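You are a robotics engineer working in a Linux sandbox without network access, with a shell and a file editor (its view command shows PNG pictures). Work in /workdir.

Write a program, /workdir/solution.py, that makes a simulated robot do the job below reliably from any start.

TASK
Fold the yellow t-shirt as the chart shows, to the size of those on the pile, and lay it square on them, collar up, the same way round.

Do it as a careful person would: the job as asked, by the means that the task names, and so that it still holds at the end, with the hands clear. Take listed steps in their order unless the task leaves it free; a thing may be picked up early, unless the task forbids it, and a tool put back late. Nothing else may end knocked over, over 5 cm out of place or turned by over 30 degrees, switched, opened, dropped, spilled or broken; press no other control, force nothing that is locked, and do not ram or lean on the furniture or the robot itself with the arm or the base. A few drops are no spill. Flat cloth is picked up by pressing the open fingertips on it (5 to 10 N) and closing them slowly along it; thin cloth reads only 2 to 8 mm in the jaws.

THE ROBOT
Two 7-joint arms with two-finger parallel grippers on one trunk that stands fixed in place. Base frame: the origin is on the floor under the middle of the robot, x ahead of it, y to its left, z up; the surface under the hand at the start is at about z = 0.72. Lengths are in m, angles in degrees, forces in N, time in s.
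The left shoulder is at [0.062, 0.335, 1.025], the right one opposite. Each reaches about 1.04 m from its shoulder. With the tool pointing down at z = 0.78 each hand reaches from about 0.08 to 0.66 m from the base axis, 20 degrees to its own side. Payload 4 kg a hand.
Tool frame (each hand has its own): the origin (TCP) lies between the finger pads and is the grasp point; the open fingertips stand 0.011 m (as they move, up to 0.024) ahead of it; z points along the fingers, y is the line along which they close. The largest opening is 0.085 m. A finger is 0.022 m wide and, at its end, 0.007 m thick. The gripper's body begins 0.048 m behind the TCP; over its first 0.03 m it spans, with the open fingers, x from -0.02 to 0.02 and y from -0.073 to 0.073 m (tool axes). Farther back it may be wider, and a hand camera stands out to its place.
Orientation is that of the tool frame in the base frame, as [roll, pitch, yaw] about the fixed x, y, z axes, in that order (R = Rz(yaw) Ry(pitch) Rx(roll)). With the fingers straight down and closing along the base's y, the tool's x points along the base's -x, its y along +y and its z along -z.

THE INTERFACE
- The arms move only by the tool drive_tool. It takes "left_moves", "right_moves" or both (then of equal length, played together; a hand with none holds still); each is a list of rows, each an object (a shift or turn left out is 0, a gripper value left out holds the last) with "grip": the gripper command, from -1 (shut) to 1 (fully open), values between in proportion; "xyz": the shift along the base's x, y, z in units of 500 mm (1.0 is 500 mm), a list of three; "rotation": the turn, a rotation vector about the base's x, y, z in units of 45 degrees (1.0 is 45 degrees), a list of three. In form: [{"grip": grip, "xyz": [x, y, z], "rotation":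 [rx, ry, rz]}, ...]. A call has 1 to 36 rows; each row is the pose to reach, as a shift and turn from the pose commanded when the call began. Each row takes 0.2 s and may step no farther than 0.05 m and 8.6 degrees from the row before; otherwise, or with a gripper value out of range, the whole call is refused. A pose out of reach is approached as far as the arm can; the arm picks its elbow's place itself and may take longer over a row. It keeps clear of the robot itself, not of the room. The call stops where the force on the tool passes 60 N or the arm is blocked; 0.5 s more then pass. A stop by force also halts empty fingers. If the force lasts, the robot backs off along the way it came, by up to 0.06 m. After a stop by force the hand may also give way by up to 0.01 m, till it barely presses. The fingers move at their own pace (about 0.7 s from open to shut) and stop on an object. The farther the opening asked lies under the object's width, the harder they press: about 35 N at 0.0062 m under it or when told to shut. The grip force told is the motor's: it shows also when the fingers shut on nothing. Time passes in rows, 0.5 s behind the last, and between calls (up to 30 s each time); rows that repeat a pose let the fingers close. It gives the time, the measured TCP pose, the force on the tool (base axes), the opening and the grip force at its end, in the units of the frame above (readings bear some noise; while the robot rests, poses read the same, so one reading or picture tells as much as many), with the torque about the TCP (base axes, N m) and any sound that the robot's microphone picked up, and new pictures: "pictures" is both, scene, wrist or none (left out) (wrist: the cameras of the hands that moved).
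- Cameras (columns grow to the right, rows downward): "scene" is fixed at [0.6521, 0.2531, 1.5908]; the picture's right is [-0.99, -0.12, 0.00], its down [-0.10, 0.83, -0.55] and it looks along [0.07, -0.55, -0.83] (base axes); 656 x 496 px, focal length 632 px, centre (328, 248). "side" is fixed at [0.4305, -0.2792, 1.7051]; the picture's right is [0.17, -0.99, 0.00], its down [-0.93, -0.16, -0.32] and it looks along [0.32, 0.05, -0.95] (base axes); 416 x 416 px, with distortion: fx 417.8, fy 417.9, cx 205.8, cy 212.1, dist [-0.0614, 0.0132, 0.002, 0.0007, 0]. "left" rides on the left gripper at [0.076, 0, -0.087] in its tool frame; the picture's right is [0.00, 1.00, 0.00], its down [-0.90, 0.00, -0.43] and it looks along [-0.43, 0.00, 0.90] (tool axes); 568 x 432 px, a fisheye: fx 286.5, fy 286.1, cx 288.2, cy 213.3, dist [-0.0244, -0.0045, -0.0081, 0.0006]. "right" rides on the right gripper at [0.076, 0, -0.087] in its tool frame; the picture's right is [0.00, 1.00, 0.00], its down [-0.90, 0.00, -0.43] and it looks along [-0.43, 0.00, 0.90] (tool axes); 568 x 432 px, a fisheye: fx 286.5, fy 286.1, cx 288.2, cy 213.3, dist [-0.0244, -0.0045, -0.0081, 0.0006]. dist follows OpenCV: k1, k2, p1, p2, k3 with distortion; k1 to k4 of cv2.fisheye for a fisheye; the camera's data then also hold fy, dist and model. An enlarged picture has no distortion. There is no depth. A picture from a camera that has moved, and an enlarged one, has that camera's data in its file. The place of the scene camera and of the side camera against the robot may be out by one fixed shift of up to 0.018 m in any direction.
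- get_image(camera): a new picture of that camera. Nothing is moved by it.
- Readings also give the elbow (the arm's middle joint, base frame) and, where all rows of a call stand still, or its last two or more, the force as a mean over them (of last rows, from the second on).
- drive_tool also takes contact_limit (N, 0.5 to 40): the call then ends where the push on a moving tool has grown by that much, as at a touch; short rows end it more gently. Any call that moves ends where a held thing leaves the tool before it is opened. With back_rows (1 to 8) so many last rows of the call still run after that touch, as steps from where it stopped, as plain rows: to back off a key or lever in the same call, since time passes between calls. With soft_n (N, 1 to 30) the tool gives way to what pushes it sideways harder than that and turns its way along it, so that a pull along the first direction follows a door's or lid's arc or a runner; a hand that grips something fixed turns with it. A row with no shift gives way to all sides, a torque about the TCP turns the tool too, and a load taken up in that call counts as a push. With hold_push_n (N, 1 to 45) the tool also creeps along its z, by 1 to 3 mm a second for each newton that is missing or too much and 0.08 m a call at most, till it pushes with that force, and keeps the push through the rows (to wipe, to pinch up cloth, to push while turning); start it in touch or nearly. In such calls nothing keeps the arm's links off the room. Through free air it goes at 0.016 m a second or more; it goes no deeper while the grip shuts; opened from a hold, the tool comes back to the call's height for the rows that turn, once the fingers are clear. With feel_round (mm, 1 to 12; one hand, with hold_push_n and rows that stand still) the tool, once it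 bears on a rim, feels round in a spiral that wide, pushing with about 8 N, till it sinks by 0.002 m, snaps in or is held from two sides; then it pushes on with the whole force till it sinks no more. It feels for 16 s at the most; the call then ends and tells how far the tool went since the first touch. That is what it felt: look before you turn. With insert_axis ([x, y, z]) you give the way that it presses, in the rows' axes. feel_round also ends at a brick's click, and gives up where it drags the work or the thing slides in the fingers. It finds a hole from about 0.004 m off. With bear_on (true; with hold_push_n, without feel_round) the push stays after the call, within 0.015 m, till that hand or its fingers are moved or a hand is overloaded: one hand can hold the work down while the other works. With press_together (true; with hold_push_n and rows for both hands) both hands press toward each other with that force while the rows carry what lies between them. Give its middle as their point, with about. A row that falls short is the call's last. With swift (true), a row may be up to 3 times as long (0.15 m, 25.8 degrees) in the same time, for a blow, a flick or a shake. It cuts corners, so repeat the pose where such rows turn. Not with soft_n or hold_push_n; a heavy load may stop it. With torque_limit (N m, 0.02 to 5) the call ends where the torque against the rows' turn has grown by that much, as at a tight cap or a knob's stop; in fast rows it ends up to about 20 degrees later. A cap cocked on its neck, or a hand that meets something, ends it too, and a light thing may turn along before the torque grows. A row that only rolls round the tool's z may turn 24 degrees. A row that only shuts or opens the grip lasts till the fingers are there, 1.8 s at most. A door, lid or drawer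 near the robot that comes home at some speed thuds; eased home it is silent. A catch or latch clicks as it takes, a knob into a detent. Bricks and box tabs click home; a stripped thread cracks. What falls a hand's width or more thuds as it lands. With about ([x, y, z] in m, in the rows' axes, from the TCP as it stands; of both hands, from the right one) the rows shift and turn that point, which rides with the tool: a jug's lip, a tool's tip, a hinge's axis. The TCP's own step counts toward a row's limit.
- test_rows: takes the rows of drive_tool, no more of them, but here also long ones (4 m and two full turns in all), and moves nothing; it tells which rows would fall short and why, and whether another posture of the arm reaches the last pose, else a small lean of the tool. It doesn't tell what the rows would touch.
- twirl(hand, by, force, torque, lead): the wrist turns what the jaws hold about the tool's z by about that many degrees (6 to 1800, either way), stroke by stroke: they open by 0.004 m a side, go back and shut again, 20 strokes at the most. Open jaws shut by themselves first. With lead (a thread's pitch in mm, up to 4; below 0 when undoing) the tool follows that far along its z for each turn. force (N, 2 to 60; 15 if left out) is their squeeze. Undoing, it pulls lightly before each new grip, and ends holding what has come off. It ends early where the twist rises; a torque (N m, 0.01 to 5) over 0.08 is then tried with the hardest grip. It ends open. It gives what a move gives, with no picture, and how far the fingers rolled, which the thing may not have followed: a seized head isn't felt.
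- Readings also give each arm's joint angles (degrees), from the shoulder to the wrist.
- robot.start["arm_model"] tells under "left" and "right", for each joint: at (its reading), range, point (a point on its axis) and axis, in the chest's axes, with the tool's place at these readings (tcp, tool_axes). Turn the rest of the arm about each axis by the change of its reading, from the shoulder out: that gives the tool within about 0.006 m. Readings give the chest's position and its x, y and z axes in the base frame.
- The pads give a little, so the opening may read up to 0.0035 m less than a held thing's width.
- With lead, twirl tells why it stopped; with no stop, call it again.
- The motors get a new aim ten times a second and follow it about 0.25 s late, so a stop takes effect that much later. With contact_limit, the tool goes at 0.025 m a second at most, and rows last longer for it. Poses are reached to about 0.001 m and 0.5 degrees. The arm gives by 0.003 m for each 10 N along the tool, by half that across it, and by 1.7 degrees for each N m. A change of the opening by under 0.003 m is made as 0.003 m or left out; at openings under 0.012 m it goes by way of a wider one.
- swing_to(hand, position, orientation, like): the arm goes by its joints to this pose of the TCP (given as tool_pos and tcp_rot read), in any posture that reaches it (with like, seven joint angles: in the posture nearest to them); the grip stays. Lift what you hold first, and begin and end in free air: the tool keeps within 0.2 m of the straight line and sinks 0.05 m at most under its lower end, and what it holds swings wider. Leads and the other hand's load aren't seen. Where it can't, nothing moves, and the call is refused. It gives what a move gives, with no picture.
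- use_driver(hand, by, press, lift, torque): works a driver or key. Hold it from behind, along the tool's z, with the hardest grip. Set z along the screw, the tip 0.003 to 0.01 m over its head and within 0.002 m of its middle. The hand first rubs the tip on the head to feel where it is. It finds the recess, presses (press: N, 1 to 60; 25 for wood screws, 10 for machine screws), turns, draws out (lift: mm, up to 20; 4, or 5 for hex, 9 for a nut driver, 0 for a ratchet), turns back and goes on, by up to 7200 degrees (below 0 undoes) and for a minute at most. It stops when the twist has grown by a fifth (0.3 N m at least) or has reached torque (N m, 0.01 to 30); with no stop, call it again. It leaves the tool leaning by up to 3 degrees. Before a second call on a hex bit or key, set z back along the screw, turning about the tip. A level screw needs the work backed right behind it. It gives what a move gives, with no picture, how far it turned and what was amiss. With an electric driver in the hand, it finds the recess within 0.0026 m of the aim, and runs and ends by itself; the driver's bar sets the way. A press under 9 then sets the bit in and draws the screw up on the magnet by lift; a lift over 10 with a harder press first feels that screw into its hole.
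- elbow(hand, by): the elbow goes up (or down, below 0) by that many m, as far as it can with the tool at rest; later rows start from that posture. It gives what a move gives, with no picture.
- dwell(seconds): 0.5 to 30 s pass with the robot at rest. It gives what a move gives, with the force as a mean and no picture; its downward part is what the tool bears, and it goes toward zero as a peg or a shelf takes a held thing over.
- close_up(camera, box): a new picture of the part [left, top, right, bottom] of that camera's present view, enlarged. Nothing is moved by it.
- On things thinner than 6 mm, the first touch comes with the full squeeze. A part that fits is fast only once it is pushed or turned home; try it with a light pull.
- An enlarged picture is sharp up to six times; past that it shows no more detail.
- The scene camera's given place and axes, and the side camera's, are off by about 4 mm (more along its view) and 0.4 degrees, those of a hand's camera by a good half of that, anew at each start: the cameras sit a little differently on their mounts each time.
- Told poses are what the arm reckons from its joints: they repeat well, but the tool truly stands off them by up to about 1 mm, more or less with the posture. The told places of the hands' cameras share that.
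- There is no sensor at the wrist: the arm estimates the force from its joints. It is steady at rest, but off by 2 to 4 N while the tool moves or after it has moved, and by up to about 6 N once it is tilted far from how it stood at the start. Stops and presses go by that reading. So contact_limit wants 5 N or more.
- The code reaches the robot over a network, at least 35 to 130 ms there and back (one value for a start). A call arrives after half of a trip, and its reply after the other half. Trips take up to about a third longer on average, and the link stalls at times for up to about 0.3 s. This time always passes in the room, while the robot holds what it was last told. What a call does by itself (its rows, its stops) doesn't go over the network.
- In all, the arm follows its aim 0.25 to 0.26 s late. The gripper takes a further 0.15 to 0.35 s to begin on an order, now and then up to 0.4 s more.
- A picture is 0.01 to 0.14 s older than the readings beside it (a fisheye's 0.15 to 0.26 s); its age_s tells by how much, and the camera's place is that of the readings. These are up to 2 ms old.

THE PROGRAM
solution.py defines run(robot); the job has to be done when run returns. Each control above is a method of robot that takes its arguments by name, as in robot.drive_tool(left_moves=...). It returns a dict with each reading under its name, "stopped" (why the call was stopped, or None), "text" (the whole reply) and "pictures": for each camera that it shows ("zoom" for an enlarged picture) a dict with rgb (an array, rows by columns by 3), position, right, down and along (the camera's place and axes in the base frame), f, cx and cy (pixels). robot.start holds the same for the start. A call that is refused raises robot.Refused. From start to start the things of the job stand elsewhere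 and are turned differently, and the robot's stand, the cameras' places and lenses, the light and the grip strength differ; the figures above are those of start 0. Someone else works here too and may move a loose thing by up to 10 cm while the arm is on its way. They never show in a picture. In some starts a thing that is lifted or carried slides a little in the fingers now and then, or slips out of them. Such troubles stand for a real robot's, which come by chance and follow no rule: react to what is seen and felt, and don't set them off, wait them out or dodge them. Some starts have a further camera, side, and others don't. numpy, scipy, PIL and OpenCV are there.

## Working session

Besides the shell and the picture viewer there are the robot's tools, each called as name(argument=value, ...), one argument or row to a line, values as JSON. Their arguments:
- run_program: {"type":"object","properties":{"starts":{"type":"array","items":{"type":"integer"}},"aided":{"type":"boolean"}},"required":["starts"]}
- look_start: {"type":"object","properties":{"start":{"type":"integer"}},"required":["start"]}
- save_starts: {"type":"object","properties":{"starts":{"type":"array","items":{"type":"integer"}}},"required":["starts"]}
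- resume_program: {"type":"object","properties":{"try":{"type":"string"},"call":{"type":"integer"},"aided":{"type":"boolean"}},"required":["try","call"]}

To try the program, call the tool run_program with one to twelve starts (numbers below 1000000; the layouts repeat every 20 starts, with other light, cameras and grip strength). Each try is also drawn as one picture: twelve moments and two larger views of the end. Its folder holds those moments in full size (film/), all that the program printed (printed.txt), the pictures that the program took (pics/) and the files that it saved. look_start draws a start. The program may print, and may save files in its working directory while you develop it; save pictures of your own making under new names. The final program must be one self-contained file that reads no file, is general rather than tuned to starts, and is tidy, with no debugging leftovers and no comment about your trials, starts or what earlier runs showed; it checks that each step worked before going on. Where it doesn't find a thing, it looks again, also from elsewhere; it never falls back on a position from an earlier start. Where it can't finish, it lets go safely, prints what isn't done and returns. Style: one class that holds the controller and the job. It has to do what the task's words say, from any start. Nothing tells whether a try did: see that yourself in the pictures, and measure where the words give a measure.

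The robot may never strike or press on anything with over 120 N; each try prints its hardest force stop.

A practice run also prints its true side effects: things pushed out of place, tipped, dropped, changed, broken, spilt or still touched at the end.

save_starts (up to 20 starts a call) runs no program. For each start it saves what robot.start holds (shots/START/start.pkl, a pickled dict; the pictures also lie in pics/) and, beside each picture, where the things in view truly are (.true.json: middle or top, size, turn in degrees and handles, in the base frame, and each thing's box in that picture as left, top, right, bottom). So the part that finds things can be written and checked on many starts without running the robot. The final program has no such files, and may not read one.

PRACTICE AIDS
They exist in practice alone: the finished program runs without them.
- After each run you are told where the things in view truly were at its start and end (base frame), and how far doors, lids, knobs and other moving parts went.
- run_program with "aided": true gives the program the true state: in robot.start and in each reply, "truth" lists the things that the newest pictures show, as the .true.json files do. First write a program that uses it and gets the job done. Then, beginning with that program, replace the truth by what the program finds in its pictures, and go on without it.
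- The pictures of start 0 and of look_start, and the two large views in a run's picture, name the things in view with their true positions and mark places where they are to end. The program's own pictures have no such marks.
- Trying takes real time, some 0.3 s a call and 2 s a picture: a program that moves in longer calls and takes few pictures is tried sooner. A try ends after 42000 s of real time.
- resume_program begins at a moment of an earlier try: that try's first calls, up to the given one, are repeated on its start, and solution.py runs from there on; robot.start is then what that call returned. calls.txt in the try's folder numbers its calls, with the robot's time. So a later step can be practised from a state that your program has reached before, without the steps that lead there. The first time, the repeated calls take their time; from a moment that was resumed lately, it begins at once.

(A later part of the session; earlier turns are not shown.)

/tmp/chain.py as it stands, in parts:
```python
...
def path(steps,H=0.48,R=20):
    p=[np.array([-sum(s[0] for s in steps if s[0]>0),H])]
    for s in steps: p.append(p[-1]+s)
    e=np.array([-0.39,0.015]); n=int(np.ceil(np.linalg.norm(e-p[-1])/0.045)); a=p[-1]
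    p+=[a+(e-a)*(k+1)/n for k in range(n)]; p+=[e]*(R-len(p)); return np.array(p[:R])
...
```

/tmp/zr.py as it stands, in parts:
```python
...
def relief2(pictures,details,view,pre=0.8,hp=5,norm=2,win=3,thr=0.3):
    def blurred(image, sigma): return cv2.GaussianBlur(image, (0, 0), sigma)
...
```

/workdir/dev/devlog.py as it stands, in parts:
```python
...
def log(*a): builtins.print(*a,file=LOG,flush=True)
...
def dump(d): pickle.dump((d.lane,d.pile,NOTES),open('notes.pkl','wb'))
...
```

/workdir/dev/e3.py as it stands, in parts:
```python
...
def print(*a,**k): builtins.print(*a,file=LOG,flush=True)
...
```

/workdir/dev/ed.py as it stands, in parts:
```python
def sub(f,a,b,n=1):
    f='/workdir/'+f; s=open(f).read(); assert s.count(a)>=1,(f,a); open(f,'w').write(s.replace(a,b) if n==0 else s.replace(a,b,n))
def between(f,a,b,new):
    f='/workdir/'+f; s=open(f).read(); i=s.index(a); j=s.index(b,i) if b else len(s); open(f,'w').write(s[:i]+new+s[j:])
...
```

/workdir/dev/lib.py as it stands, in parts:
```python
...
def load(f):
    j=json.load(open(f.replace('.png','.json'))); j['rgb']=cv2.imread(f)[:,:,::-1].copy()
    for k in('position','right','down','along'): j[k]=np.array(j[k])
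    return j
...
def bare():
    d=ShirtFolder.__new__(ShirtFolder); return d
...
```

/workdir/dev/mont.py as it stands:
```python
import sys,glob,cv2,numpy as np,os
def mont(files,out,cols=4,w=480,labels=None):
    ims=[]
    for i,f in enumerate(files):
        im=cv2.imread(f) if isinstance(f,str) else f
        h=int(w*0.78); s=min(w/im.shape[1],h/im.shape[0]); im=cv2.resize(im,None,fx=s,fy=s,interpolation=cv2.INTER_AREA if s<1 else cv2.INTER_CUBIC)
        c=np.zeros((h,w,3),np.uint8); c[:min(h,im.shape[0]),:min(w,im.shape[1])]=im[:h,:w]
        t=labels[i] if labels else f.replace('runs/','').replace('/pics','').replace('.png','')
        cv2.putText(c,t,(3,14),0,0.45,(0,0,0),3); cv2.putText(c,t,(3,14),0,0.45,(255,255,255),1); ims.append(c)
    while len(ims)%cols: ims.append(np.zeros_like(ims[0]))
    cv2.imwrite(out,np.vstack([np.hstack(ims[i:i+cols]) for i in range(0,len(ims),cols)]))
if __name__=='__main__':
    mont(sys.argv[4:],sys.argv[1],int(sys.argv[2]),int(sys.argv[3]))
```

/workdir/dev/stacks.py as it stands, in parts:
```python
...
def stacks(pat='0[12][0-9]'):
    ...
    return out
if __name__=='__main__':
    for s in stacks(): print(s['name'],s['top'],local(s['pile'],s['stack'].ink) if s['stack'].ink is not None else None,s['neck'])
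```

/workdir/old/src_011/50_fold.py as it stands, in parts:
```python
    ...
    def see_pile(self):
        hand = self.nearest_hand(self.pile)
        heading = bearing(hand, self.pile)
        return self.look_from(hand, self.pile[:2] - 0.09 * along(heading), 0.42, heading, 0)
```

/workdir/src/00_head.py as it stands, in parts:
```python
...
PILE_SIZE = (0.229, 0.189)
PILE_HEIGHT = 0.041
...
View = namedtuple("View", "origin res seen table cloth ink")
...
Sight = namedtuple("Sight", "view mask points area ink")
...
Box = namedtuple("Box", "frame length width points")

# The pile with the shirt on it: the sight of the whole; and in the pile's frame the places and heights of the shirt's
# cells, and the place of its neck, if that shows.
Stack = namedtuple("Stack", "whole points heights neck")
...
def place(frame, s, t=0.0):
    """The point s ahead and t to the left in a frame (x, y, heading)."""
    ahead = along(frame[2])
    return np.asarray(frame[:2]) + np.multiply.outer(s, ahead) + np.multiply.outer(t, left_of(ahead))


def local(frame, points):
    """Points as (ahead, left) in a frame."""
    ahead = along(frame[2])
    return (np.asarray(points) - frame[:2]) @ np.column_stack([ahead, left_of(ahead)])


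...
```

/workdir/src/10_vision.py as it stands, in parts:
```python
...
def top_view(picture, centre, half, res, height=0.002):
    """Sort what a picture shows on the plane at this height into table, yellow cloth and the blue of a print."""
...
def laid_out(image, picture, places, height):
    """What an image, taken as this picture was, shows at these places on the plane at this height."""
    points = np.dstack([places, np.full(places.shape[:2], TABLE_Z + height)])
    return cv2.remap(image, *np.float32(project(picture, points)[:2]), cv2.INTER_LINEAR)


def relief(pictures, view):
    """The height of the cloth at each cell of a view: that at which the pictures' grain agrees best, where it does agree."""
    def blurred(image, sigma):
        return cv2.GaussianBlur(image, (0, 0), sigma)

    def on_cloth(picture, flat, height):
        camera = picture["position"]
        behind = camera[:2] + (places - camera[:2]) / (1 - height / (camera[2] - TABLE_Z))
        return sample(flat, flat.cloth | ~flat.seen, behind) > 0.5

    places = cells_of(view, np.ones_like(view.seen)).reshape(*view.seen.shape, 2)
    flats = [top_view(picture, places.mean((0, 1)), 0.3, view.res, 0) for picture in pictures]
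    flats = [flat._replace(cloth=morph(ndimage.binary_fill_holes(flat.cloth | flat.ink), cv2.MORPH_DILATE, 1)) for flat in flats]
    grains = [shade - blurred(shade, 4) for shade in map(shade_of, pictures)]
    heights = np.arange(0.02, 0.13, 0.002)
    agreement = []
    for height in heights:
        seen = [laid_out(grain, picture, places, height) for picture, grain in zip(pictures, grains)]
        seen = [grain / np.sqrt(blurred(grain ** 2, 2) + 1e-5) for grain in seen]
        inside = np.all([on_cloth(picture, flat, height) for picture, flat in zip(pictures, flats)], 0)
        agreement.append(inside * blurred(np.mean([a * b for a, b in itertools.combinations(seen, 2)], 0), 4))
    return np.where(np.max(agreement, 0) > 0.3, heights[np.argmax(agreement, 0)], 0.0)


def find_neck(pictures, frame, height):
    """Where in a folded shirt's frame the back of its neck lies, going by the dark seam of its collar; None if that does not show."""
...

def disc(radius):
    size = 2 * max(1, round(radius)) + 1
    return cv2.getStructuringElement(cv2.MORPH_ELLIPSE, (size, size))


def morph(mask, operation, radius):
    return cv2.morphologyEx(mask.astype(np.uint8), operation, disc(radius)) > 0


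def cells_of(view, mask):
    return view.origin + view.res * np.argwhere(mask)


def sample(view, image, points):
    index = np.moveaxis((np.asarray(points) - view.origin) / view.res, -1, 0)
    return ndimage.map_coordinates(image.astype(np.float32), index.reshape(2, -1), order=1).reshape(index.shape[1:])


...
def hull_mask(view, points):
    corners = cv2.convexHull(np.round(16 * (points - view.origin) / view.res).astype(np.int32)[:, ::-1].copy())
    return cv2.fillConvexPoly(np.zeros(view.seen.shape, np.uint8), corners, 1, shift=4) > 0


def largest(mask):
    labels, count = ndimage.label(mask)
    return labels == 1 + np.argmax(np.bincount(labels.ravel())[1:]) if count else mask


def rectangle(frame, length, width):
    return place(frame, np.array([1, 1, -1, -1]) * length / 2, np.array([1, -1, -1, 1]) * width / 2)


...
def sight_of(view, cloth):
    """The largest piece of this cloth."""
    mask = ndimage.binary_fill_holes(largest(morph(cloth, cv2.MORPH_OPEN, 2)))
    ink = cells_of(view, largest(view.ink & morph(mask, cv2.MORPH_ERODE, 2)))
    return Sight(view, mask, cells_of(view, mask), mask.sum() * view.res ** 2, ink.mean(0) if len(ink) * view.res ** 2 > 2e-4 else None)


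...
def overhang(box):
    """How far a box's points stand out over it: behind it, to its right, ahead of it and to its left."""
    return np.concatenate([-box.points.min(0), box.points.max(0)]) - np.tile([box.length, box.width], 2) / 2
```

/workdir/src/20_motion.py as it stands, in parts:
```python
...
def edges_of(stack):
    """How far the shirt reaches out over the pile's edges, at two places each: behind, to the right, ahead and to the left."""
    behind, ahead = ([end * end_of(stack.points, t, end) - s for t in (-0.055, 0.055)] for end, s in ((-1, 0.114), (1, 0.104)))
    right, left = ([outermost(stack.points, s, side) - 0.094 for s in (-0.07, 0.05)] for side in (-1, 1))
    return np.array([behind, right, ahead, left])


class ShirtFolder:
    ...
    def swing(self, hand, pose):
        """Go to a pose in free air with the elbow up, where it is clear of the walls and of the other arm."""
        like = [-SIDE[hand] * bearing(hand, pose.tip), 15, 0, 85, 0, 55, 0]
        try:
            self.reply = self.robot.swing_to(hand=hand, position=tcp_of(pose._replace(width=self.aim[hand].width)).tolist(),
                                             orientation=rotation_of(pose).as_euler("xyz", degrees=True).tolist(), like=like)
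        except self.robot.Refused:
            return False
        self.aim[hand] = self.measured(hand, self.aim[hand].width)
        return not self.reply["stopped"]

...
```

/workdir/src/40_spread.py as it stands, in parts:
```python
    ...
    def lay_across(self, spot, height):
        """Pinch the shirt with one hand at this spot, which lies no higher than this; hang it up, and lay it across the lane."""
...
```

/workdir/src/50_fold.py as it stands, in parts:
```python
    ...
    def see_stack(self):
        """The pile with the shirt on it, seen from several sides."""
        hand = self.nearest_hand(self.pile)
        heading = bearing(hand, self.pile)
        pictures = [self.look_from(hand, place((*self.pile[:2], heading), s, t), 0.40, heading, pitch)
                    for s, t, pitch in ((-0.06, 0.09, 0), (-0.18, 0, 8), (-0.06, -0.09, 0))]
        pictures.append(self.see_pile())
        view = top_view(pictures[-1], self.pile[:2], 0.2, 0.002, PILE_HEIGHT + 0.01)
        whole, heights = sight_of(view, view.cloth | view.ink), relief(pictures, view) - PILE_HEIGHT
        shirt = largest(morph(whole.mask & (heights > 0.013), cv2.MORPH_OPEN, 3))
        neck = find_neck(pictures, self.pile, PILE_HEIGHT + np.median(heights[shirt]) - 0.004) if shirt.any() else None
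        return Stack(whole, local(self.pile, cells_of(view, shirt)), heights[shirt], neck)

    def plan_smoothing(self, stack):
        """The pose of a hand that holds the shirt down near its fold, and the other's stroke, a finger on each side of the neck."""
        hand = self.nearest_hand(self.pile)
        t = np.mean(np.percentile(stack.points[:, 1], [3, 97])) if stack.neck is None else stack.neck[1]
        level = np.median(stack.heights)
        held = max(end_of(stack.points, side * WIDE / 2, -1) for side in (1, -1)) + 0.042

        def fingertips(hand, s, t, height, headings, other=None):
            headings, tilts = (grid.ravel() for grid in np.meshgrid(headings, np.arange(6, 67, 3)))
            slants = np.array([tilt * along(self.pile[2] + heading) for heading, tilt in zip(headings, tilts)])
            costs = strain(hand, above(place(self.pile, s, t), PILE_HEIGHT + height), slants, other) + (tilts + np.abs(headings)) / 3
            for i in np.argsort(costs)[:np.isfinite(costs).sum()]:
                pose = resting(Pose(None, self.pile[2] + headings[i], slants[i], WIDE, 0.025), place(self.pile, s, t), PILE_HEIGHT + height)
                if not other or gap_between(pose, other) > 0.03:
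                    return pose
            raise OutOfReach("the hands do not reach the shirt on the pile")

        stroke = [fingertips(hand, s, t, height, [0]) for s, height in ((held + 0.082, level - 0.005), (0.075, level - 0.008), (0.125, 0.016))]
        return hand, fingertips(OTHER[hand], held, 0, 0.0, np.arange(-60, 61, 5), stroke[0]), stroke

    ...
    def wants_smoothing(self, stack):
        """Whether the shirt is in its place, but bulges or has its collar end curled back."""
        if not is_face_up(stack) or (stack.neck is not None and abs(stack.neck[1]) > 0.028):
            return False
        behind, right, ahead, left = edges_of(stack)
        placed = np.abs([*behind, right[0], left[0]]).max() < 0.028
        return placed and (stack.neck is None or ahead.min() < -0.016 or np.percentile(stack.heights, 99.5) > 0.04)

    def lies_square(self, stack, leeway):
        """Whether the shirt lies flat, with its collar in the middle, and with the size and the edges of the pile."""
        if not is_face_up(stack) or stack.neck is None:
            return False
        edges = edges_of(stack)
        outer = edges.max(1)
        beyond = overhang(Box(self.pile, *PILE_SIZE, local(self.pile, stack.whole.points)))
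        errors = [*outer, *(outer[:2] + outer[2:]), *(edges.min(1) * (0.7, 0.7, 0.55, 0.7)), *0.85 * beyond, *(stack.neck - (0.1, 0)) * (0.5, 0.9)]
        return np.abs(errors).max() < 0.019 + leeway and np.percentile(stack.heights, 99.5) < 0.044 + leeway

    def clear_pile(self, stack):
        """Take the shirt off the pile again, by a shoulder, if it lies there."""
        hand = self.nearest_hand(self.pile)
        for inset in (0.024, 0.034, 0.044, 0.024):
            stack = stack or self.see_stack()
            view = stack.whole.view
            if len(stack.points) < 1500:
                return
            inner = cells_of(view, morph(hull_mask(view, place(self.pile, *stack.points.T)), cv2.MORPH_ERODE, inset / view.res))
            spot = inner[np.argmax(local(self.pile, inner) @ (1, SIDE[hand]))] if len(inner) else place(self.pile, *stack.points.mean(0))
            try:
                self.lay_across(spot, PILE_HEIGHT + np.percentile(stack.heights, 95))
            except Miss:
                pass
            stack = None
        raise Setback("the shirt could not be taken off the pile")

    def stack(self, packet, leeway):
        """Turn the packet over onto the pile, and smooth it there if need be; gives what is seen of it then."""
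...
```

```bash
cd /workdir && cat > /tmp/bp.py <<'E'
import sys; sys.path.insert(0,'/workdir/dev')
from stacks import *
T=[]
for D in sorted(glob.glob('/workdir/runs/0[12][09]_start*')):
    if D.split('/')[-1]<'019': continue
    notes=pickle.load(open(D+'/notes.pkl','rb'))[2]; P=sorted(glob.glob(D+'/pics/*.png')); Z=[i for i,f in enumerate(P) if 'zoom' in f]
    for e in [i for i,x in enumerate(notes) if x['tag']=='cleared']:
        fr=notes[e]['frame']; pile=np.append(place(fr,0.2),fr[2]); i=Z[e]
        pics=[load(f) for f in P[i-4:i]]; view=top_view(pics[-1],pile[:2],0.2,0.002,PILE_HEIGHT+0.01); h=relief(pics,view)
        m=hull_mask(view,rectangle(pile,.19,.15)); hh=h[m&(h>0)]
        print(D[-11:],len(hh)/m.sum(),np.round(1000*np.percentile(hh,[1,10,50,90,99,100])))
        st=np.linspace(0.17,-0.17,300); xy=place(pile,*np.meshgrid(st,st,indexing='ij'))
        T.append(np.vstack([laid_out(pics[-1]['rgb'][:,:,::-1].copy(),pics[-1],xy,0.04),cv2.applyColorMap(np.uint8(np.clip((sample(view,h,xy)-0.01)/0.07,0,1)*255),cv2.COLORMAP_TURBO)]))
cv2.imwrite('/tmp/a.png',np.hstack(T))
E
python3 /tmp/bp.py
```

```text
020_start75 1.0 [24. 28. 32. 34. 38. 78.]
020_start79 1.0 [22. 24. 28. 32. 32. 34.]
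020_start79 1.0 [24. 28. 32. 36. 38. 38.]
```

View /tmp/a.png

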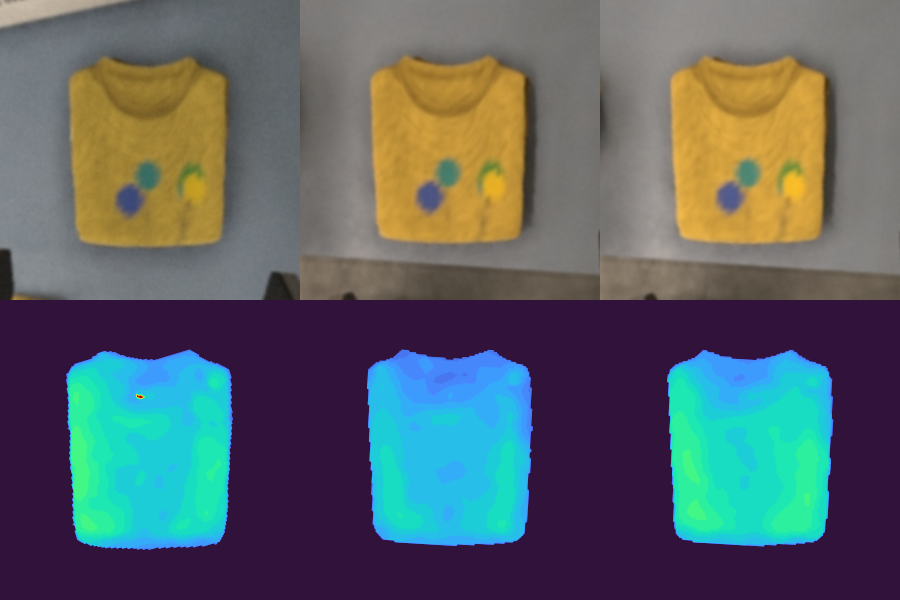

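```bash
cd /workdir && cat > /tmp/st.py <<'E'
import sys; sys.path.insert(0,'/workdir/dev')
from stacks import *
import json
for s in stacks('020'):
    o=[]
    for a,b in zip(s['pics'],s['details']):
        A=json.load(open(a[:-4]+'.json')); B=json.load(open(b[:-4]+'.json'))
        o.append('%.1f age %s/%s'%(1000*np.linalg.norm(np.subtract(A['position'],B['position'])),A.get('age_s'),B.get('age_s')))
    print(s['name'],*o)
print(A,B)
E
python3 /tmp/st.py; sed -n 88,112p runs/020_start79/calls.txt | cut -c1-150
```

```text
020_103:0 0.1 age 0.243/0.23 0.0 age 0.241/0.238 0.1 age 0.254/0.242 0.0 age 0.251/0.239
020_103:1 0.0 age 0.239/0.236 0.1 age 0.247/0.244 0.1 age 0.245/0.232 0.1 age 0.252/0.249
020_68:0 0.2 age 0.208/0.201 0.3 age 0.186/0.189 0.2 age 0.204/0.188 0.1 age 0.194/0.197
020_68:1 0.0 age 0.182/0.185 0.1 age 0.184/0.177 0.1 age 0.185/0.202 0.5 age 0.185/0.188
020_70:0 0.2 age 0.213/0.216 0.1 age 0.232/0.215 0.3 age 0.212/0.229 0.1 age 0.226/0.229
020_70:1 0.1 age 0.224/0.217 0.0 age 0.216/0.232 0.0 age 0.211/0.234 0.2 age 0.21/0.237
020_72:0 0.0 age 0.215/0.211 0.2 age 0.218/0.227 0.1 age 0.222/0.232 0.1 age 0.228/0.214
020_75:0 0.1 age 0.204/0.231 0.4 age 0.23/0.234 0.3 age 0.223/0.226 0.1 age 0.232/0.225
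020_75:1 0.1 age 0.223/0.227 0.0 age 0.221/0.224 0.4 age 0.234/0.237 0.2 age 0.213/0.226
020_75:2 0.1 age 0.234/0.214 0.3 age 0.223/0.217 0.2 age 0.233/0.236 0.0 age 0.22/0.213
020_75:3 0.0 age 0.216/0.23 0.1 age 0.229/0.223 0.0 age 0.216/0.21 0.1 age 0.237/0.23
020_79:0 0.1 age 0.218/0.228 0.1 age 0.228/0.224 0.1 age 0.24/0.226 0.0 age 0.224/0.233
020_79:1 0.2 age 0.212/0.235 0.1 age 0.226/0.226 0.1 age 0.24/0.239 0.0 age 0.222/0.218
020_79:2 0.1 age 0.211/0.231 0.1 age 0.219/0.218 0.1 age 0.234/0.24 0.0 age 0.242/0.218
020_94:0 0.1 age 0.183/0.176 0.2 age 0.178/0.191 0.3 age 0.173/0.176 0.1 age 0.176/0.179
020_97:0 0.3 age 0.194/0.194 0.4 age 0.188/0.189 0.0 age 0.163/0.186 0.5 age 0.178/0.178
020_97:1 0.0 age 0.172/0.195 0.0 age 0.179/0.17 0.3 age 0.187/0.177 0.3 age 0.171/0.171
{'position': [0.4376, -0.4095, 1.1788], 'right': [-0.2058, -0.9785, 0.0043], 'down': [-0.9786, 0.2058, -0.0011], 'along': [0.0001, -0.0044, -1.0], 'f': 286.5, 'cx': 288.2, 'cy': 213.3, 'fy': 286.1, 'dist': [-0.0244, -0.0045, -0.0081, 0.0006], 'model': 'fisheye', 'age_s': 0.171} {'position': [0.4375, -0.4092, 1.1788], 'right': [-0.2054, -0.9786, 0.0035], 'down': [-0.9786, 0.2054, -0.0001], 'along': [-0.0007, -0.0034, -1.0], 'f': 497.6, 'cx': 289.7, 'cy': 370.6, 'age_s': 0.171}
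88 209.9 s drive_tool
89 210.8 s drive_tool
90 214.2 s drive_tool
91 215.2 s drive_tool
92 216.8 s drive_tool
93 220.3 s drive_tool
94 220.4 s get_image
95 220.5 s close_up
96 222.9 s drive_tool
97 223.1 s get_image
98 223.2 s close_up
99 225.7 s drive_tool
100 225.8 s get_image
101 225.9 s close_up
102 228.1 s drive_tool
103 228.2 s get_image
104 228.3 s close_up
105 229.1 s close_up
106 232.3 s drive_tool
107 235.3 s drive_tool
108 238.6 s drive_tool
109 246.4 s drive_tool
110 249.0 s drive_tool
111 252.3 s drive_tool
112 252.4 s get_image
```

```bash
cd /workdir && cat > /tmp/zr2.py <<'E'
import sys; sys.path.insert(0,'/workdir/dev'); sys.path.insert(0,'/tmp')
from stacks import *
from zr import relief2
E=[]
for s in stacks('020'):
    pics=[load(f) for f in s['pics']]; det=[load(f) for f in s['details']]; out=[]; e=[]
    for src,res,kw in((pics,.002,dict(pre=.7,hp=4,norm=2,win=4)),(pics,.002,dict(pre=.7,hp=4,norm=2,win=2.6)),(det,.002,dict(pre=1.5,hp=8,norm=2,win=2.6)),(det,.002,dict(pre=1.0,hp=5,norm=1.5,win=2.2,thr=.4))):
        view=top_view(pics[-1],s['pile'][:2],0.16,res,PILE_HEIGHT+.01)
        h,A=relief2(pics,src,view,**kw); m=largest(morph(h>0.048,cv2.MORPH_OPEN,3)); hh=ndimage.median_filter(h,3)[m]; L=np.median(hh)
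        q=1000*(np.percentile(hh,[99.5,99.9])-L); out.append('%2.0f %2.0f %2.0f |'%(1000*(L-.041),*q)); e.append(q-1000*(s['top']-.787))
    E.append(e); print('%-10s top %2.0f |'%(s['name'],1000*(s['top']-.787)),*out,flush=True)
print(np.mean(E,0).round(1),np.std(E,0).round(1))
E
time python3 /tmp/zr2.py
```

```text
020_103:0  top 31 | 25 24 24 | 27 22 24 | 25 24 26 | 27 22 24 |
020_103:1  top 13 | 21 14 14 | 21 16 16 | 21 16 16 | 21 16 16 |
020_68:0   top 15 | 29 10 10 | 29 10 10 | 27 10 10 | 27 10 10 |
020_68:1   top  9 | 25 10 10 | 25 10 10 | 25 10 10 | 25 10 10 |
020_70:0   top 20 | 33  8 10 | 33 10 12 | 33  8 12 | 33  8  8 |
020_70:1   top  6 | 31  4  6 | 31  6  6 | 31  6  6 | 31  6  6 |
020_72:0   top 10 | 29  6  8 | 29  8  8 | 29  8  8 | 29  8 10 |
020_75:0   top 24 | 29 14 14 | 31 12 14 | 33 12 12 | 41  4  4 |
020_75:1   top 19 | 25 16 16 | 25 16 16 | 25 16 16 | 35  6  6 |
020_75:2   top 18 | 23 16 16 | 23 18 18 | 23 16 18 | 29 12 14 |
020_75:3   top 12 | 23 12 14 | 23 14 14 | 23 14 24 | 25 12 12 |
020_79:0   top 33 | 19 26 28 | 19 26 28 | 19 26 28 | 19 26 28 |
020_79:1   top  8 | 15 10 10 | 15 10 12 | 17 10 10 | 17 10 10 |
020_79:2   top 16 | 21 10 10 | 21 10 12 | 21 12 12 | 21 12 12 |
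020_94:0   top 21 | 23 12 16 | 23 14 20 | 25 10 18 | 25 10 18 |
020_97:0   top 28 | 23 16 22 | 23 18 24 | 23 20 24 | 23 22 24 |
020_97:1   top 24 | 21 22 24 | 21 24 26 | 23 22 24 | 23 20 22 |
[[-4.5 -3.2]
 [-3.7 -2.2]
 [-3.9 -1.9]
 [-5.5 -4.3]] [[4.4 3.8]
 [4.7 3.9]
 [4.8 5. ]
 [6.  5.8]]
real	0m23.803s
user	0m23.849s
sys	0m0.144s
```

```bash
cd /workdir && cat > /tmp/ed1.py <<'E'
from ed import *
sub(V,'''        agreement.append(inside * blurred(np.mean([a * b for a, b in itertools.combinations(seen, 2)], 0), 4))
    return np.where(np.max(agreement, 0) > 0.3, heights[np.argmax(agreement, 0)], 0.0)
''','''        agreement.append(inside * blurred(np.mean([a * b for a, b in itertools.combinations(seen, 2)], 0), 2.8))
    return ndimage.median_filter(np.where(np.max(agreement, 0) > 0.25, heights[np.argmax(agreement, 0)], 0.0), 3)
''')
sub(V,'''def disc(radius):''','''def stack_in(pictures, pile):
    """The pile and what lies on it. The cameras' error in height is taken out by going from the shirt's own level."""
    view = top_view(pictures[-1], pile[:2], 0.2, 0.002, PILE_HEIGHT + 0.01)
    whole, heights = sight_of(view, view.cloth | view.ink), relief(pictures, view)
    raised = whole.mask & (heights > PILE_HEIGHT + 0.011)
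    if raised.sum() < 1500:
        return Stack(whole, np.zeros((0, 2)), np.zeros(0), None)
    level = np.median(heights[raised])
    shirt = ndimage.binary_fill_holes(largest(morph(whole.mask & (heights > level - 0.017), cv2.MORPH_OPEN, 3)))
    return Stack(whole, local(pile, cells_of(view, shirt)), heights[shirt] - level, find_neck(pictures, pile, level - 0.004))


def disc(radius):''')
between(F,'''        pictures.append(self.see_pile())
''','''
    def plan_smoothing(''','''        return stack_in([*pictures, self.see_pile()], self.pile)
''')
E
cat dev/ed.py; cat dev/lib.py | head -30; PYTHONPATH=dev python3 /tmp/ed1.py; sed -n '/def see_stack/,/def plan_smoothing/p' src/50_fold.py
```

```text
def sub(f,a,b,n=1):
    f='/workdir/'+f; s=open(f).read(); assert s.count(a)>=1,(f,a); open(f,'w').write(s.replace(a,b) if n==0 else s.replace(a,b,n))
def between(f,a,b,new):
    f='/workdir/'+f; s=open(f).read(); i=s.index(a); j=s.index(b,i) if b else len(s); open(f,'w').write(s[:i]+new+s[j:])
H,V,M,U,S,F,J,D='src/00_head.py','src/10_vision.py','src/20_motion.py','src/30_survey.py','src/40_spread.py','src/50_fold.py','src/60_job.py','dev/devlog.py'
import glob,json,pickle,sys,time,re,os
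for f in sorted(glob.glob('/workdir/src/[0-8]*.py')): pass
exec(''.join(open(f).read() for f in sorted(glob.glob('/workdir/src/[0-8]*.py'))))
sys.path.insert(0,'/workdir/dev')
from mont import mont
np.set_printoptions(suppress=True,linewidth=200,precision=3)
def load(f):
    j=json.load(open(f.replace('.png','.json'))); j['rgb']=cv2.imread(f)[:,:,::-1].copy()
    for k in('position','right','down','along'): j[k]=np.array(j[k])
    return j
def rgbview(p,centre,half,res,height=0.002):
    o=np.asarray(centre,float)-half; st=np.arange(round(2*half/res)+1)*res
    x,y=np.meshgrid(o[0]+st,o[1]+st,indexing='ij'); c,r,seen=project(p,np.dstack([x,y,np.full_like(x,TABLE_Z+height)]))
    return cv2.remap(p['rgb'][:,:,::-1].copy(),c.astype('f4'),r.astype('f4'),cv2.INTER_CUBIC)
def poly(im,view,pts,col,closed=True,th=1):
    cv2.polylines(im,[np.round(16*(np.asarray(pts)-view.origin)/view.res).astype(np.int32)[:,::-1].copy()],closed,col,th,cv2.LINE_AA,4)
def upright(im): return im[::-1,::-1].copy()
def bare():
    d=ShirtFolder.__new__(ShirtFolder); return d
def layout(n):
    for D in sorted(glob.glob('/workdir/runs/*_start*'))[::-1]:
        if int(D.split('start')[1])%20==n and os.path.exists(D+'/log.txt'):
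            L=[l for l in open(D+'/log.txt') if l.startswith('PILE ') and 'LANE' in l]
            if L:
                d=bare(); d.pile,d.edge,d.lane=[np.array(list(map(float,x.split(',')))) for x in re.findall(r'\(([^)]*)\)',L[0])[:3]]; return d
    def see_stack(self):
        """The pile with the shirt on it, seen from several sides."""
        hand = self.nearest_hand(self.pile)
        heading = bearing(hand, self.pile)
        pictures = [self.look_from(hand, place((*self.pile[:2], heading), s, t), 0.40, heading, pitch)
                    for s, t, pitch in ((-0.06, 0.09, 0), (-0.18, 0, 8), (-0.06, -0.09, 0))]
        return stack_in([*pictures, self.see_pile()], self.pile)

    def plan_smoothing(self, stack):
```

```bash
cd /workdir && cat > dev/stackview2.py <<'E'
import sys; sys.path.insert(0,'/workdir/dev')
from stacks import *
def get(s):
    c='/tmp/stk2_%s.pkl'%s['name'].replace(':','_')
    if not os.path.exists(c):
        o=stack_in([load(f) for f in s['pics']],s['pile']); pickle.dump((tuple(o.whole.view),tuple(o.whole)[1:],tuple(o)[1:]),open(c,'wb'))
    v,w,o=pickle.load(open(c,'rb')); return Stack(Sight(View(*v),*w),*o)
def tile(s,o,W=250):
    p=load(s['details'][-1] if s['details'] else s['pics'][-1]); pile=s['pile']; st=np.linspace(0.15,-0.15,W)
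    S,T=np.meshgrid(st,st,indexing='ij'); xy=place(pile,S,T)
    im=laid_out(p['rgb'][:,:,::-1].copy(),p,xy,0.06)
    px=lambda P:np.round((0.15-np.asarray(P)[:,::-1])/0.30*(W-1)).astype(np.int32)
    hm=np.zeros_like(im); col=cv2.applyColorMap(np.uint8(np.clip((o.heights+.025)/.05,0,1)*255)[None],cv2.COLORMAP_TURBO)[0]
    for q,c in zip(px(o.points),col): cv2.circle(hm,tuple(map(int,q)),1,tuple(map(int,c)),-1)
    for i in(im,hm):
        cv2.polylines(i,[px(rectangle((0,0,0),*PILE_SIZE))],True,(255,255,255),1)
        for q in px(s['corners']): cv2.circle(i,tuple(map(int,q)),2,(0,0,255),-1)
        cv2.circle(i,tuple(map(int,px([s['neck']])[0])),3,(255,0,255),-1)
    cv2.putText(im,s['name']+' %.3f'%s['top'],(2,12),0,.45,(0,0,0),1); return np.vstack([im,hm])
if __name__=='__main__':
    S=[s for s in stacks() if any(re.fullmatch(a,s['name']) for a in sys.argv[1:])]; T=[]; n=6; d=bare()
    for s in S:
        o=get(s); d.pile=s['pile']; T.append(tile(s,o)); r=lambda a:' '.join('%3.0f'%x for x in 1000*np.ravel(a))
        print('%-9s top %2.0f H %2.0f'%(s['name'],1000*(s['top']-.787),1000*np.percentile(o.heights,99.9)),'| edges',r(edges_of(o)),'| beyond',r(overhang(Box(d.pile,*PILE_SIZE,local(d.pile,o.whole.points)))),'| neck',None if o.neck is None else r(o.neck),'S' if d.wants_smoothing(o) else '-',[int(d.lies_square(o,l)) for l in(0,.0015,.003,.006)])
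    while len(T)%n and len(T)>n: T.append(T[0]*0)
    cv2.imwrite('/tmp/a.png',np.vstack([np.hstack(T[i:i+n]) for i in range(0,len(T),n)]))
E
cat > /tmp/ed2.py <<'E'
from ed import *
sub(H,'''# The pile with the shirt on it: the sight of the whole; and in the pile's frame the places and heights of the shirt's
# cells, and the place of its neck, if that shows.''','''# The pile with the shirt on it: the sight of the whole; the places of the shirt's cells in the pile's frame, and their
# heights over the shirt's mean level; and the place of its neck, if that shows.''')
sub(F,'''        level = np.median(stack.heights)
''','')
sub(F,'''((held + 0.082, level - 0.005), (0.075, level - 0.008), (0.125, 0.016))''','''((held + 0.082, 0.025), (0.075, 0.022), (0.125, 0.017))''')
sub(F,'''np.percentile(stack.heights, 99.5) > 0.04)''','''np.percentile(stack.heights, 99.9) > 0.011)''')
sub(F,'''np.percentile(stack.heights, 99.5) < 0.044 + leeway''','''np.percentile(stack.heights, 99.9) < 0.019 + leeway''')
sub(F,'''self.lay_across(spot, PILE_HEIGHT + np.percentile(stack.heights, 95))''','''self.lay_across(spot, PILE_HEIGHT + 0.03 + np.percentile(stack.heights, 95))''')
E
PYTHONPATH=dev python3 /tmp/ed2.py; python3 dev/stackview2.py '020_.*'
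```

```text
020_103:0 top 31 H 24 | edges -13 -15  -3   1 -21 -30  12  14 | beyond  -9   6   4  19 | neck None S [0, 0, 0, 0]
020_103:1 top 13 H 16 | edges -12 -12  -6   3   1  14  11  16 | beyond  -9   6   7  19 | neck  97  -1 S [1, 1, 1, 1]
020_68:0  top 15 H 12 | edges   5   3  -1  -7 -11 -17  -5   0 | beyond   5  -0 -13   1 | neck  82  11 S [1, 1, 1, 1]
020_68:1  top  9 H 10 | edges   6   4  -2  -5  -6  -8  -3   2 | beyond   6   0 -11   2 | neck  85  13 - [1, 1, 1, 1]
020_70:0  top 20 H 12 | edges  -8   1   2  -7 -14 -12 -14 -10 | beyond   0   3 -10  -7 | neck  89  -5 S [1, 1, 1, 1]
020_70:1  top  6 H  6 | edges  -6   1   3  -5   7 -11 -14 -10 | beyond   1   3   2  -6 | neck  91  -6 - [1, 1, 1, 1]
020_72:0  top 10 H  8 | edges  -5  -6   5   3 -12   1   6   2 | beyond  -3   5  -3  10 | neck  81   2 - [1, 1, 1, 1]
020_75:0  top 24 H 14 | edges -10  -7 -11 -72 -78 -18  -1  -3 | beyond  -2 -10 -17   0 | neck  98  18 S [0, 0, 0, 0]
020_75:1  top 19 H 16 | edges -11  -6 -12 -26  -3  -3  -1   0 | beyond  -3 -11  -1   5 | neck  99  18 S [1, 1, 1, 1]
020_75:2  top 18 H 16 | edges  -9  -4 -11 -26  -4  -5  -0   1 | beyond  -2  -9  -3   2 | neck  99  18 S [1, 1, 1, 1]
020_75:3  top 12 H 14 | edges  -3   2  -6  -5   5  -4 -18   1 | beyond   5  -3  -3   0 | neck  98  -9 S [1, 1, 1, 1]
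020_79:0  top 33 H 28 | edges  -7  -5   4   1  -9 -39   2   9 | beyond  -2   6  -6  15 | neck  93  13 S [0, 0, 0, 0]
020_79:1  top  8 H  8 | edges  -8  -7   2   3   5  -6   0  13 | beyond  -4   5  -4  14 | neck 104  10 - [1, 1, 1, 1]
020_79:2  top 16 H 12 | edges  -1   3  -4 -12  -9 -11 -11  -5 | beyond   8  -2 -15  -4 | neck  88  14 S [1, 1, 1, 1]
020_94:0  top 21 H 18 | edges -10  -1   4  -4 -11  -7   4   3 | beyond   4   5 -10   4 | neck  92  -5 S [1, 1, 1, 1]
020_97:0  top 28 H 24 | edges  -2  -7   9  12   6  -2 -13   7 | beyond  -1  12   2   8 | neck 114   1 S [0, 0, 0, 1]
020_97:1  top 24 H 24 | edges -14  -6   4  10  10  11 -13   8 | beyond  -6  10   5  10 | neck 113  14 S [0, 0, 0, 1]
```

View /tmp/a.png

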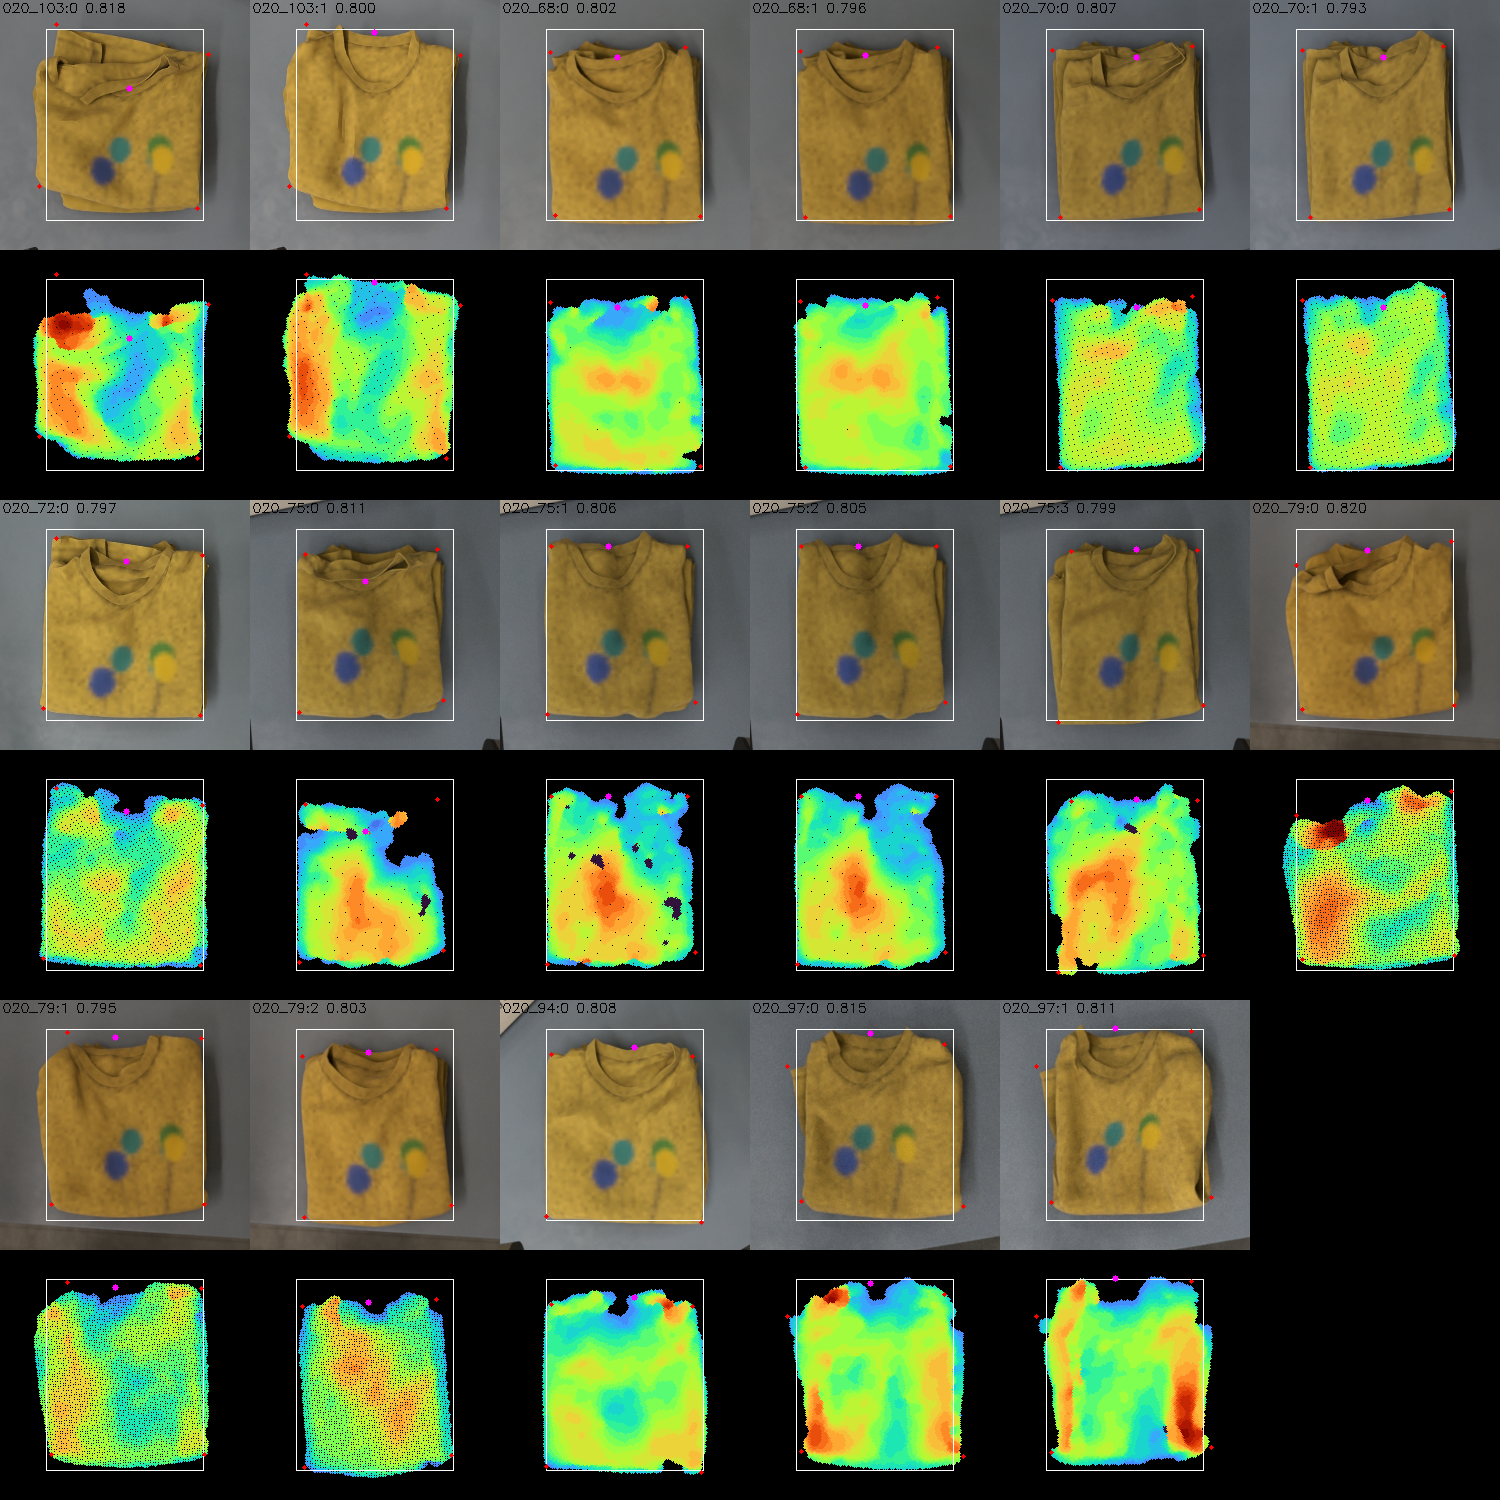

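```bash
cd /workdir && grep -h "STACK end" runs/020_start7[02]/log.txt | cut -c1-330; python3 - <<'E'
import sys; sys.path.insert(0,'/workdir/dev')
from lib import *
R=[]
for D in sorted(glob.glob('runs/0[12][0-9]_start*')):
    if D[5:]<'018': continue
    L=[l for l in open(D+'/log.txt') if l.startswith('STACK end')]
    if not L: continue
    l=L[-1]; N=np.array([list(map(float,x.split(','))) for x in re.findall(r'\((-?[\d.]+,-?[\d.]+)\)',l)]); a=list(map(int,re.findall(r"\)', (-?\d+)\)",l)))
    if len(N)<8: continue
    k=np.argmin(np.linalg.norm(N[6:8],axis=1)); P=(*N[6+k],a[k]); C=local(np.array(P),N[:6])
    R.append([*N[6+k]*1000,a[k],*C[0]*1000,*(1000*np.array([C[1:5,0].min(),C[1:6,0].max(),C[1:5,1].min(),C[1:5,1].max()])),*C[5]*1000]); print(D[5:].ljust(13),k,np.round(R[-1]))
print(np.mean(R,0).round(1),np.std(R,0).round(1))
E
cat shots/0/pics/*scene.true.json 2>/dev/null | head -c 1800
```

```text
STACK end centre (-.012,-.002) corners ['(-.111,.078)', '(-.102,-.090)', '(.095,-.081)', '(.090,.087)'] neck (.081,-.014) {'top_z': 0.807, 'lies_open': 0.25} [('(.000,.001)', 0), ('(.011,-.010)', -3)]
STACK end centre (-.012,-.002) corners ['(-.112,.078)', '(-.102,-.090)', '(.095,-.082)', '(.090,.087)'] neck (.081,-.010) {'top_z': 0.793, 'lies_open': 0.25} [('(.001,.001)', 0), ('(.011,-.010)', -3)]
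STACK end centre (-.011,.001) corners ['(-.101,.098)', '(-.109,-.091)', '(.084,-.093)', '(.104,.082)'] neck (.077,-.002) {'top_z': 0.797, 'lies_open': 0.28} [('(.002,-.001)', 1), ('(.013,-.016)', -2)]
018_start61   0 [  8.  -0.  -3.  15.  -2. -79. 128. -92.  96. 102. -21.]
018_start64   0 [  -2.   -1.   -1.   72.    5.  -25.  185. -109.   87.  144.   26.]
018_start73   0 [  1.  -3.   0.  36.  -1. -56. 137. -84. 104. 121.   0.]
018_start76   0 [  5.   3.   0.   7.   3. -76. 143. -86.  90. 115.  -3.]
018_start80   0 [ 11.  -0.  -6.  86.  18.  -1. 168. -84. 112. 129. -32.]
018_start83   0 [   6.    3.    0.  -31.    4. -119.   90.  -94.   86.   61.   16.]
019_start167  0 [   2.   -0.   -1.  -20.   -6. -115.   94. -102.   90.   69.    6.]
019_start62   0 [   1.    1.    0.  -33.   12. -116.   80.  -77.   95.   80.    3.]
019_start65   0 [   3.   -2.    0.   -5.   -1. -109.  108. -104.  111.  103.    5.]
019_start66   0 [  2.   2.  -1.  18.  -2. -72. 118. -89. 105. 118.  39.]
019_start71   0 [  -0.   -1.    0.   -6.   -3.  -99.  103. -105.   96.  101.   -2.]
019_start74   0 [  5.  -2.   0.  28.   9. -66. 147. -97. 100. 119.  46.]
019_start78   0 [   0.   -6.    0.  -24.    7. -118.   82. -103.  106.   75.   25.]
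019_start89   0 [  -2.    4.    0.  -21.  -10. -110.   91. -107.   81.   85.   -4.]
020_start103  0 [   1.    0.   -1.    2.    9.  -99.  119. -102.  102.  110.    3.]
020_start68   0 [   6.   -0.   -1.  -21.    1. -118.   88.  -93.   91.   78.   12.]
020_start70   0 [   1.    1.    0.  -13.   -3. -113.   94.  -91.   86.   80.  -11.]
020_start72   0 [   2.   -1.    1.  -13.    2. -113.  103.  -93.  101.   75.   -2.]
020_start75   0 [   2.   -2.    1.  -20.   -1. -118.   89.  -90.   84.   89.  -14.]
020_start79   0 [   8.    1.    0.  -23.    3. -120.   83.  -93.   86.   79.    7.]
020_start94   0 [  -1.    1.    0.  -16.   -1. -117.   94.  -93.   94.   94.  -12.]
020_start97   0 [   4.   -1.    0.   -5.   -7.  -97.  112. -103.  108.  112.   13.]
[  2.9  -0.1  -0.5   0.6   1.6 -93.5 111.7 -95.1  95.9  97.2   4.6] [ 3.3  2.2  1.4 30.7  6.4 32.  28.2  8.2  9.  21.4 17.9]
{"time_s": 0.0, "things": [{"name": "yellow t-shirt", "centre": [0.665, -0.122, 0.746], "corners": [[0.715, -0.019, 0.728], [0.56, -0.07, 0.725], [0.585, -0.185, 0.743], [0.749, -0.227, 0.727]], "top_z": 0.793, "own_corners": [[0.681, -0.131, 0.721], [0.656, -0.069, 0.721], [0.64, -0.03, 0.725], [0.719, -0.205, 0.721]], "lies_open": 0.24, "neck": [0.682, -0.008, 0.721], "box": [289, 288, 419, 464]}, {"name": "folded yellow t-shirt", "centre": [0.693, -0.445, 0.751], "size": [0.189, 0.229, 0.021], "yaw": -105.0, "tilt": 0, "foot_top_z": [0.741, 0.762], "box": [275, 130, 419, 235]}, {"name": "folded yellow t-shirt", "centre": [0.701, -0.457, 0.73], "size": [0.189, 0.229, 0.021], "yaw": -107.0, "tilt": 0, "foot_top_z": [0.718, 0.742], "box": [274, 185, 387, 239]}]}
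```

```bash
cd /workdir && cat /tmp/room.py; grep -l . runs/0*/printed.txt | wc -l; grep -n "chart" runs/019_start65/printed.txt | head -3; python3 - <<'E'
import json,glob
S=set()
for f in glob.glob('/workdir/shots/*/pics/*.true.json'):
    for t in json.load(open(f))['things']: S.add(t['name'])
print(S)
E
```

```text
import sys; sys.path.insert(0,'/workdir/dev')
from lib import *
T=[]
for D in sorted(glob.glob('/workdir/runs/01[6-9]_start*')):
    P=sorted(f for f in glob.glob(D+'/pics/*.png') if '000_' not in f and 'zoom' not in f and 'scene' not in f)[:4]
    d=bare()
    if not d.map_table([load(f) for f in P]): print(D,'no'); continue
    notes=pickle.load(open(D+'/notes.pkl','rb'))[2]
    print(D[-12:],' '.join('%s:%s'%(notes[i+1]['tag'] if i+1<len(notes) else '?',','.join('%.0f'%(1000*sample(*d.room,[p])[0]) for p in n['spots'])) for i,n in enumerate(notes) if n['spots'] and min(sample(*d.room,n['spots']))<0.06),flush=True)
    if len(T)<12:
        im=np.uint8(np.clip(d.room[1]*2000+60,0,255)*(d.room[1]>0))[::-1,::-1]; T.append(im[100:340,40:440])
cv2.imwrite('/tmp/a.png',np.vstack([np.hstack(T[i:i+4]) for i in range(0,12,4)]))
51
{'folding chart', 'folded yellow t-shirt', 'yellow t-shirt'}
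```

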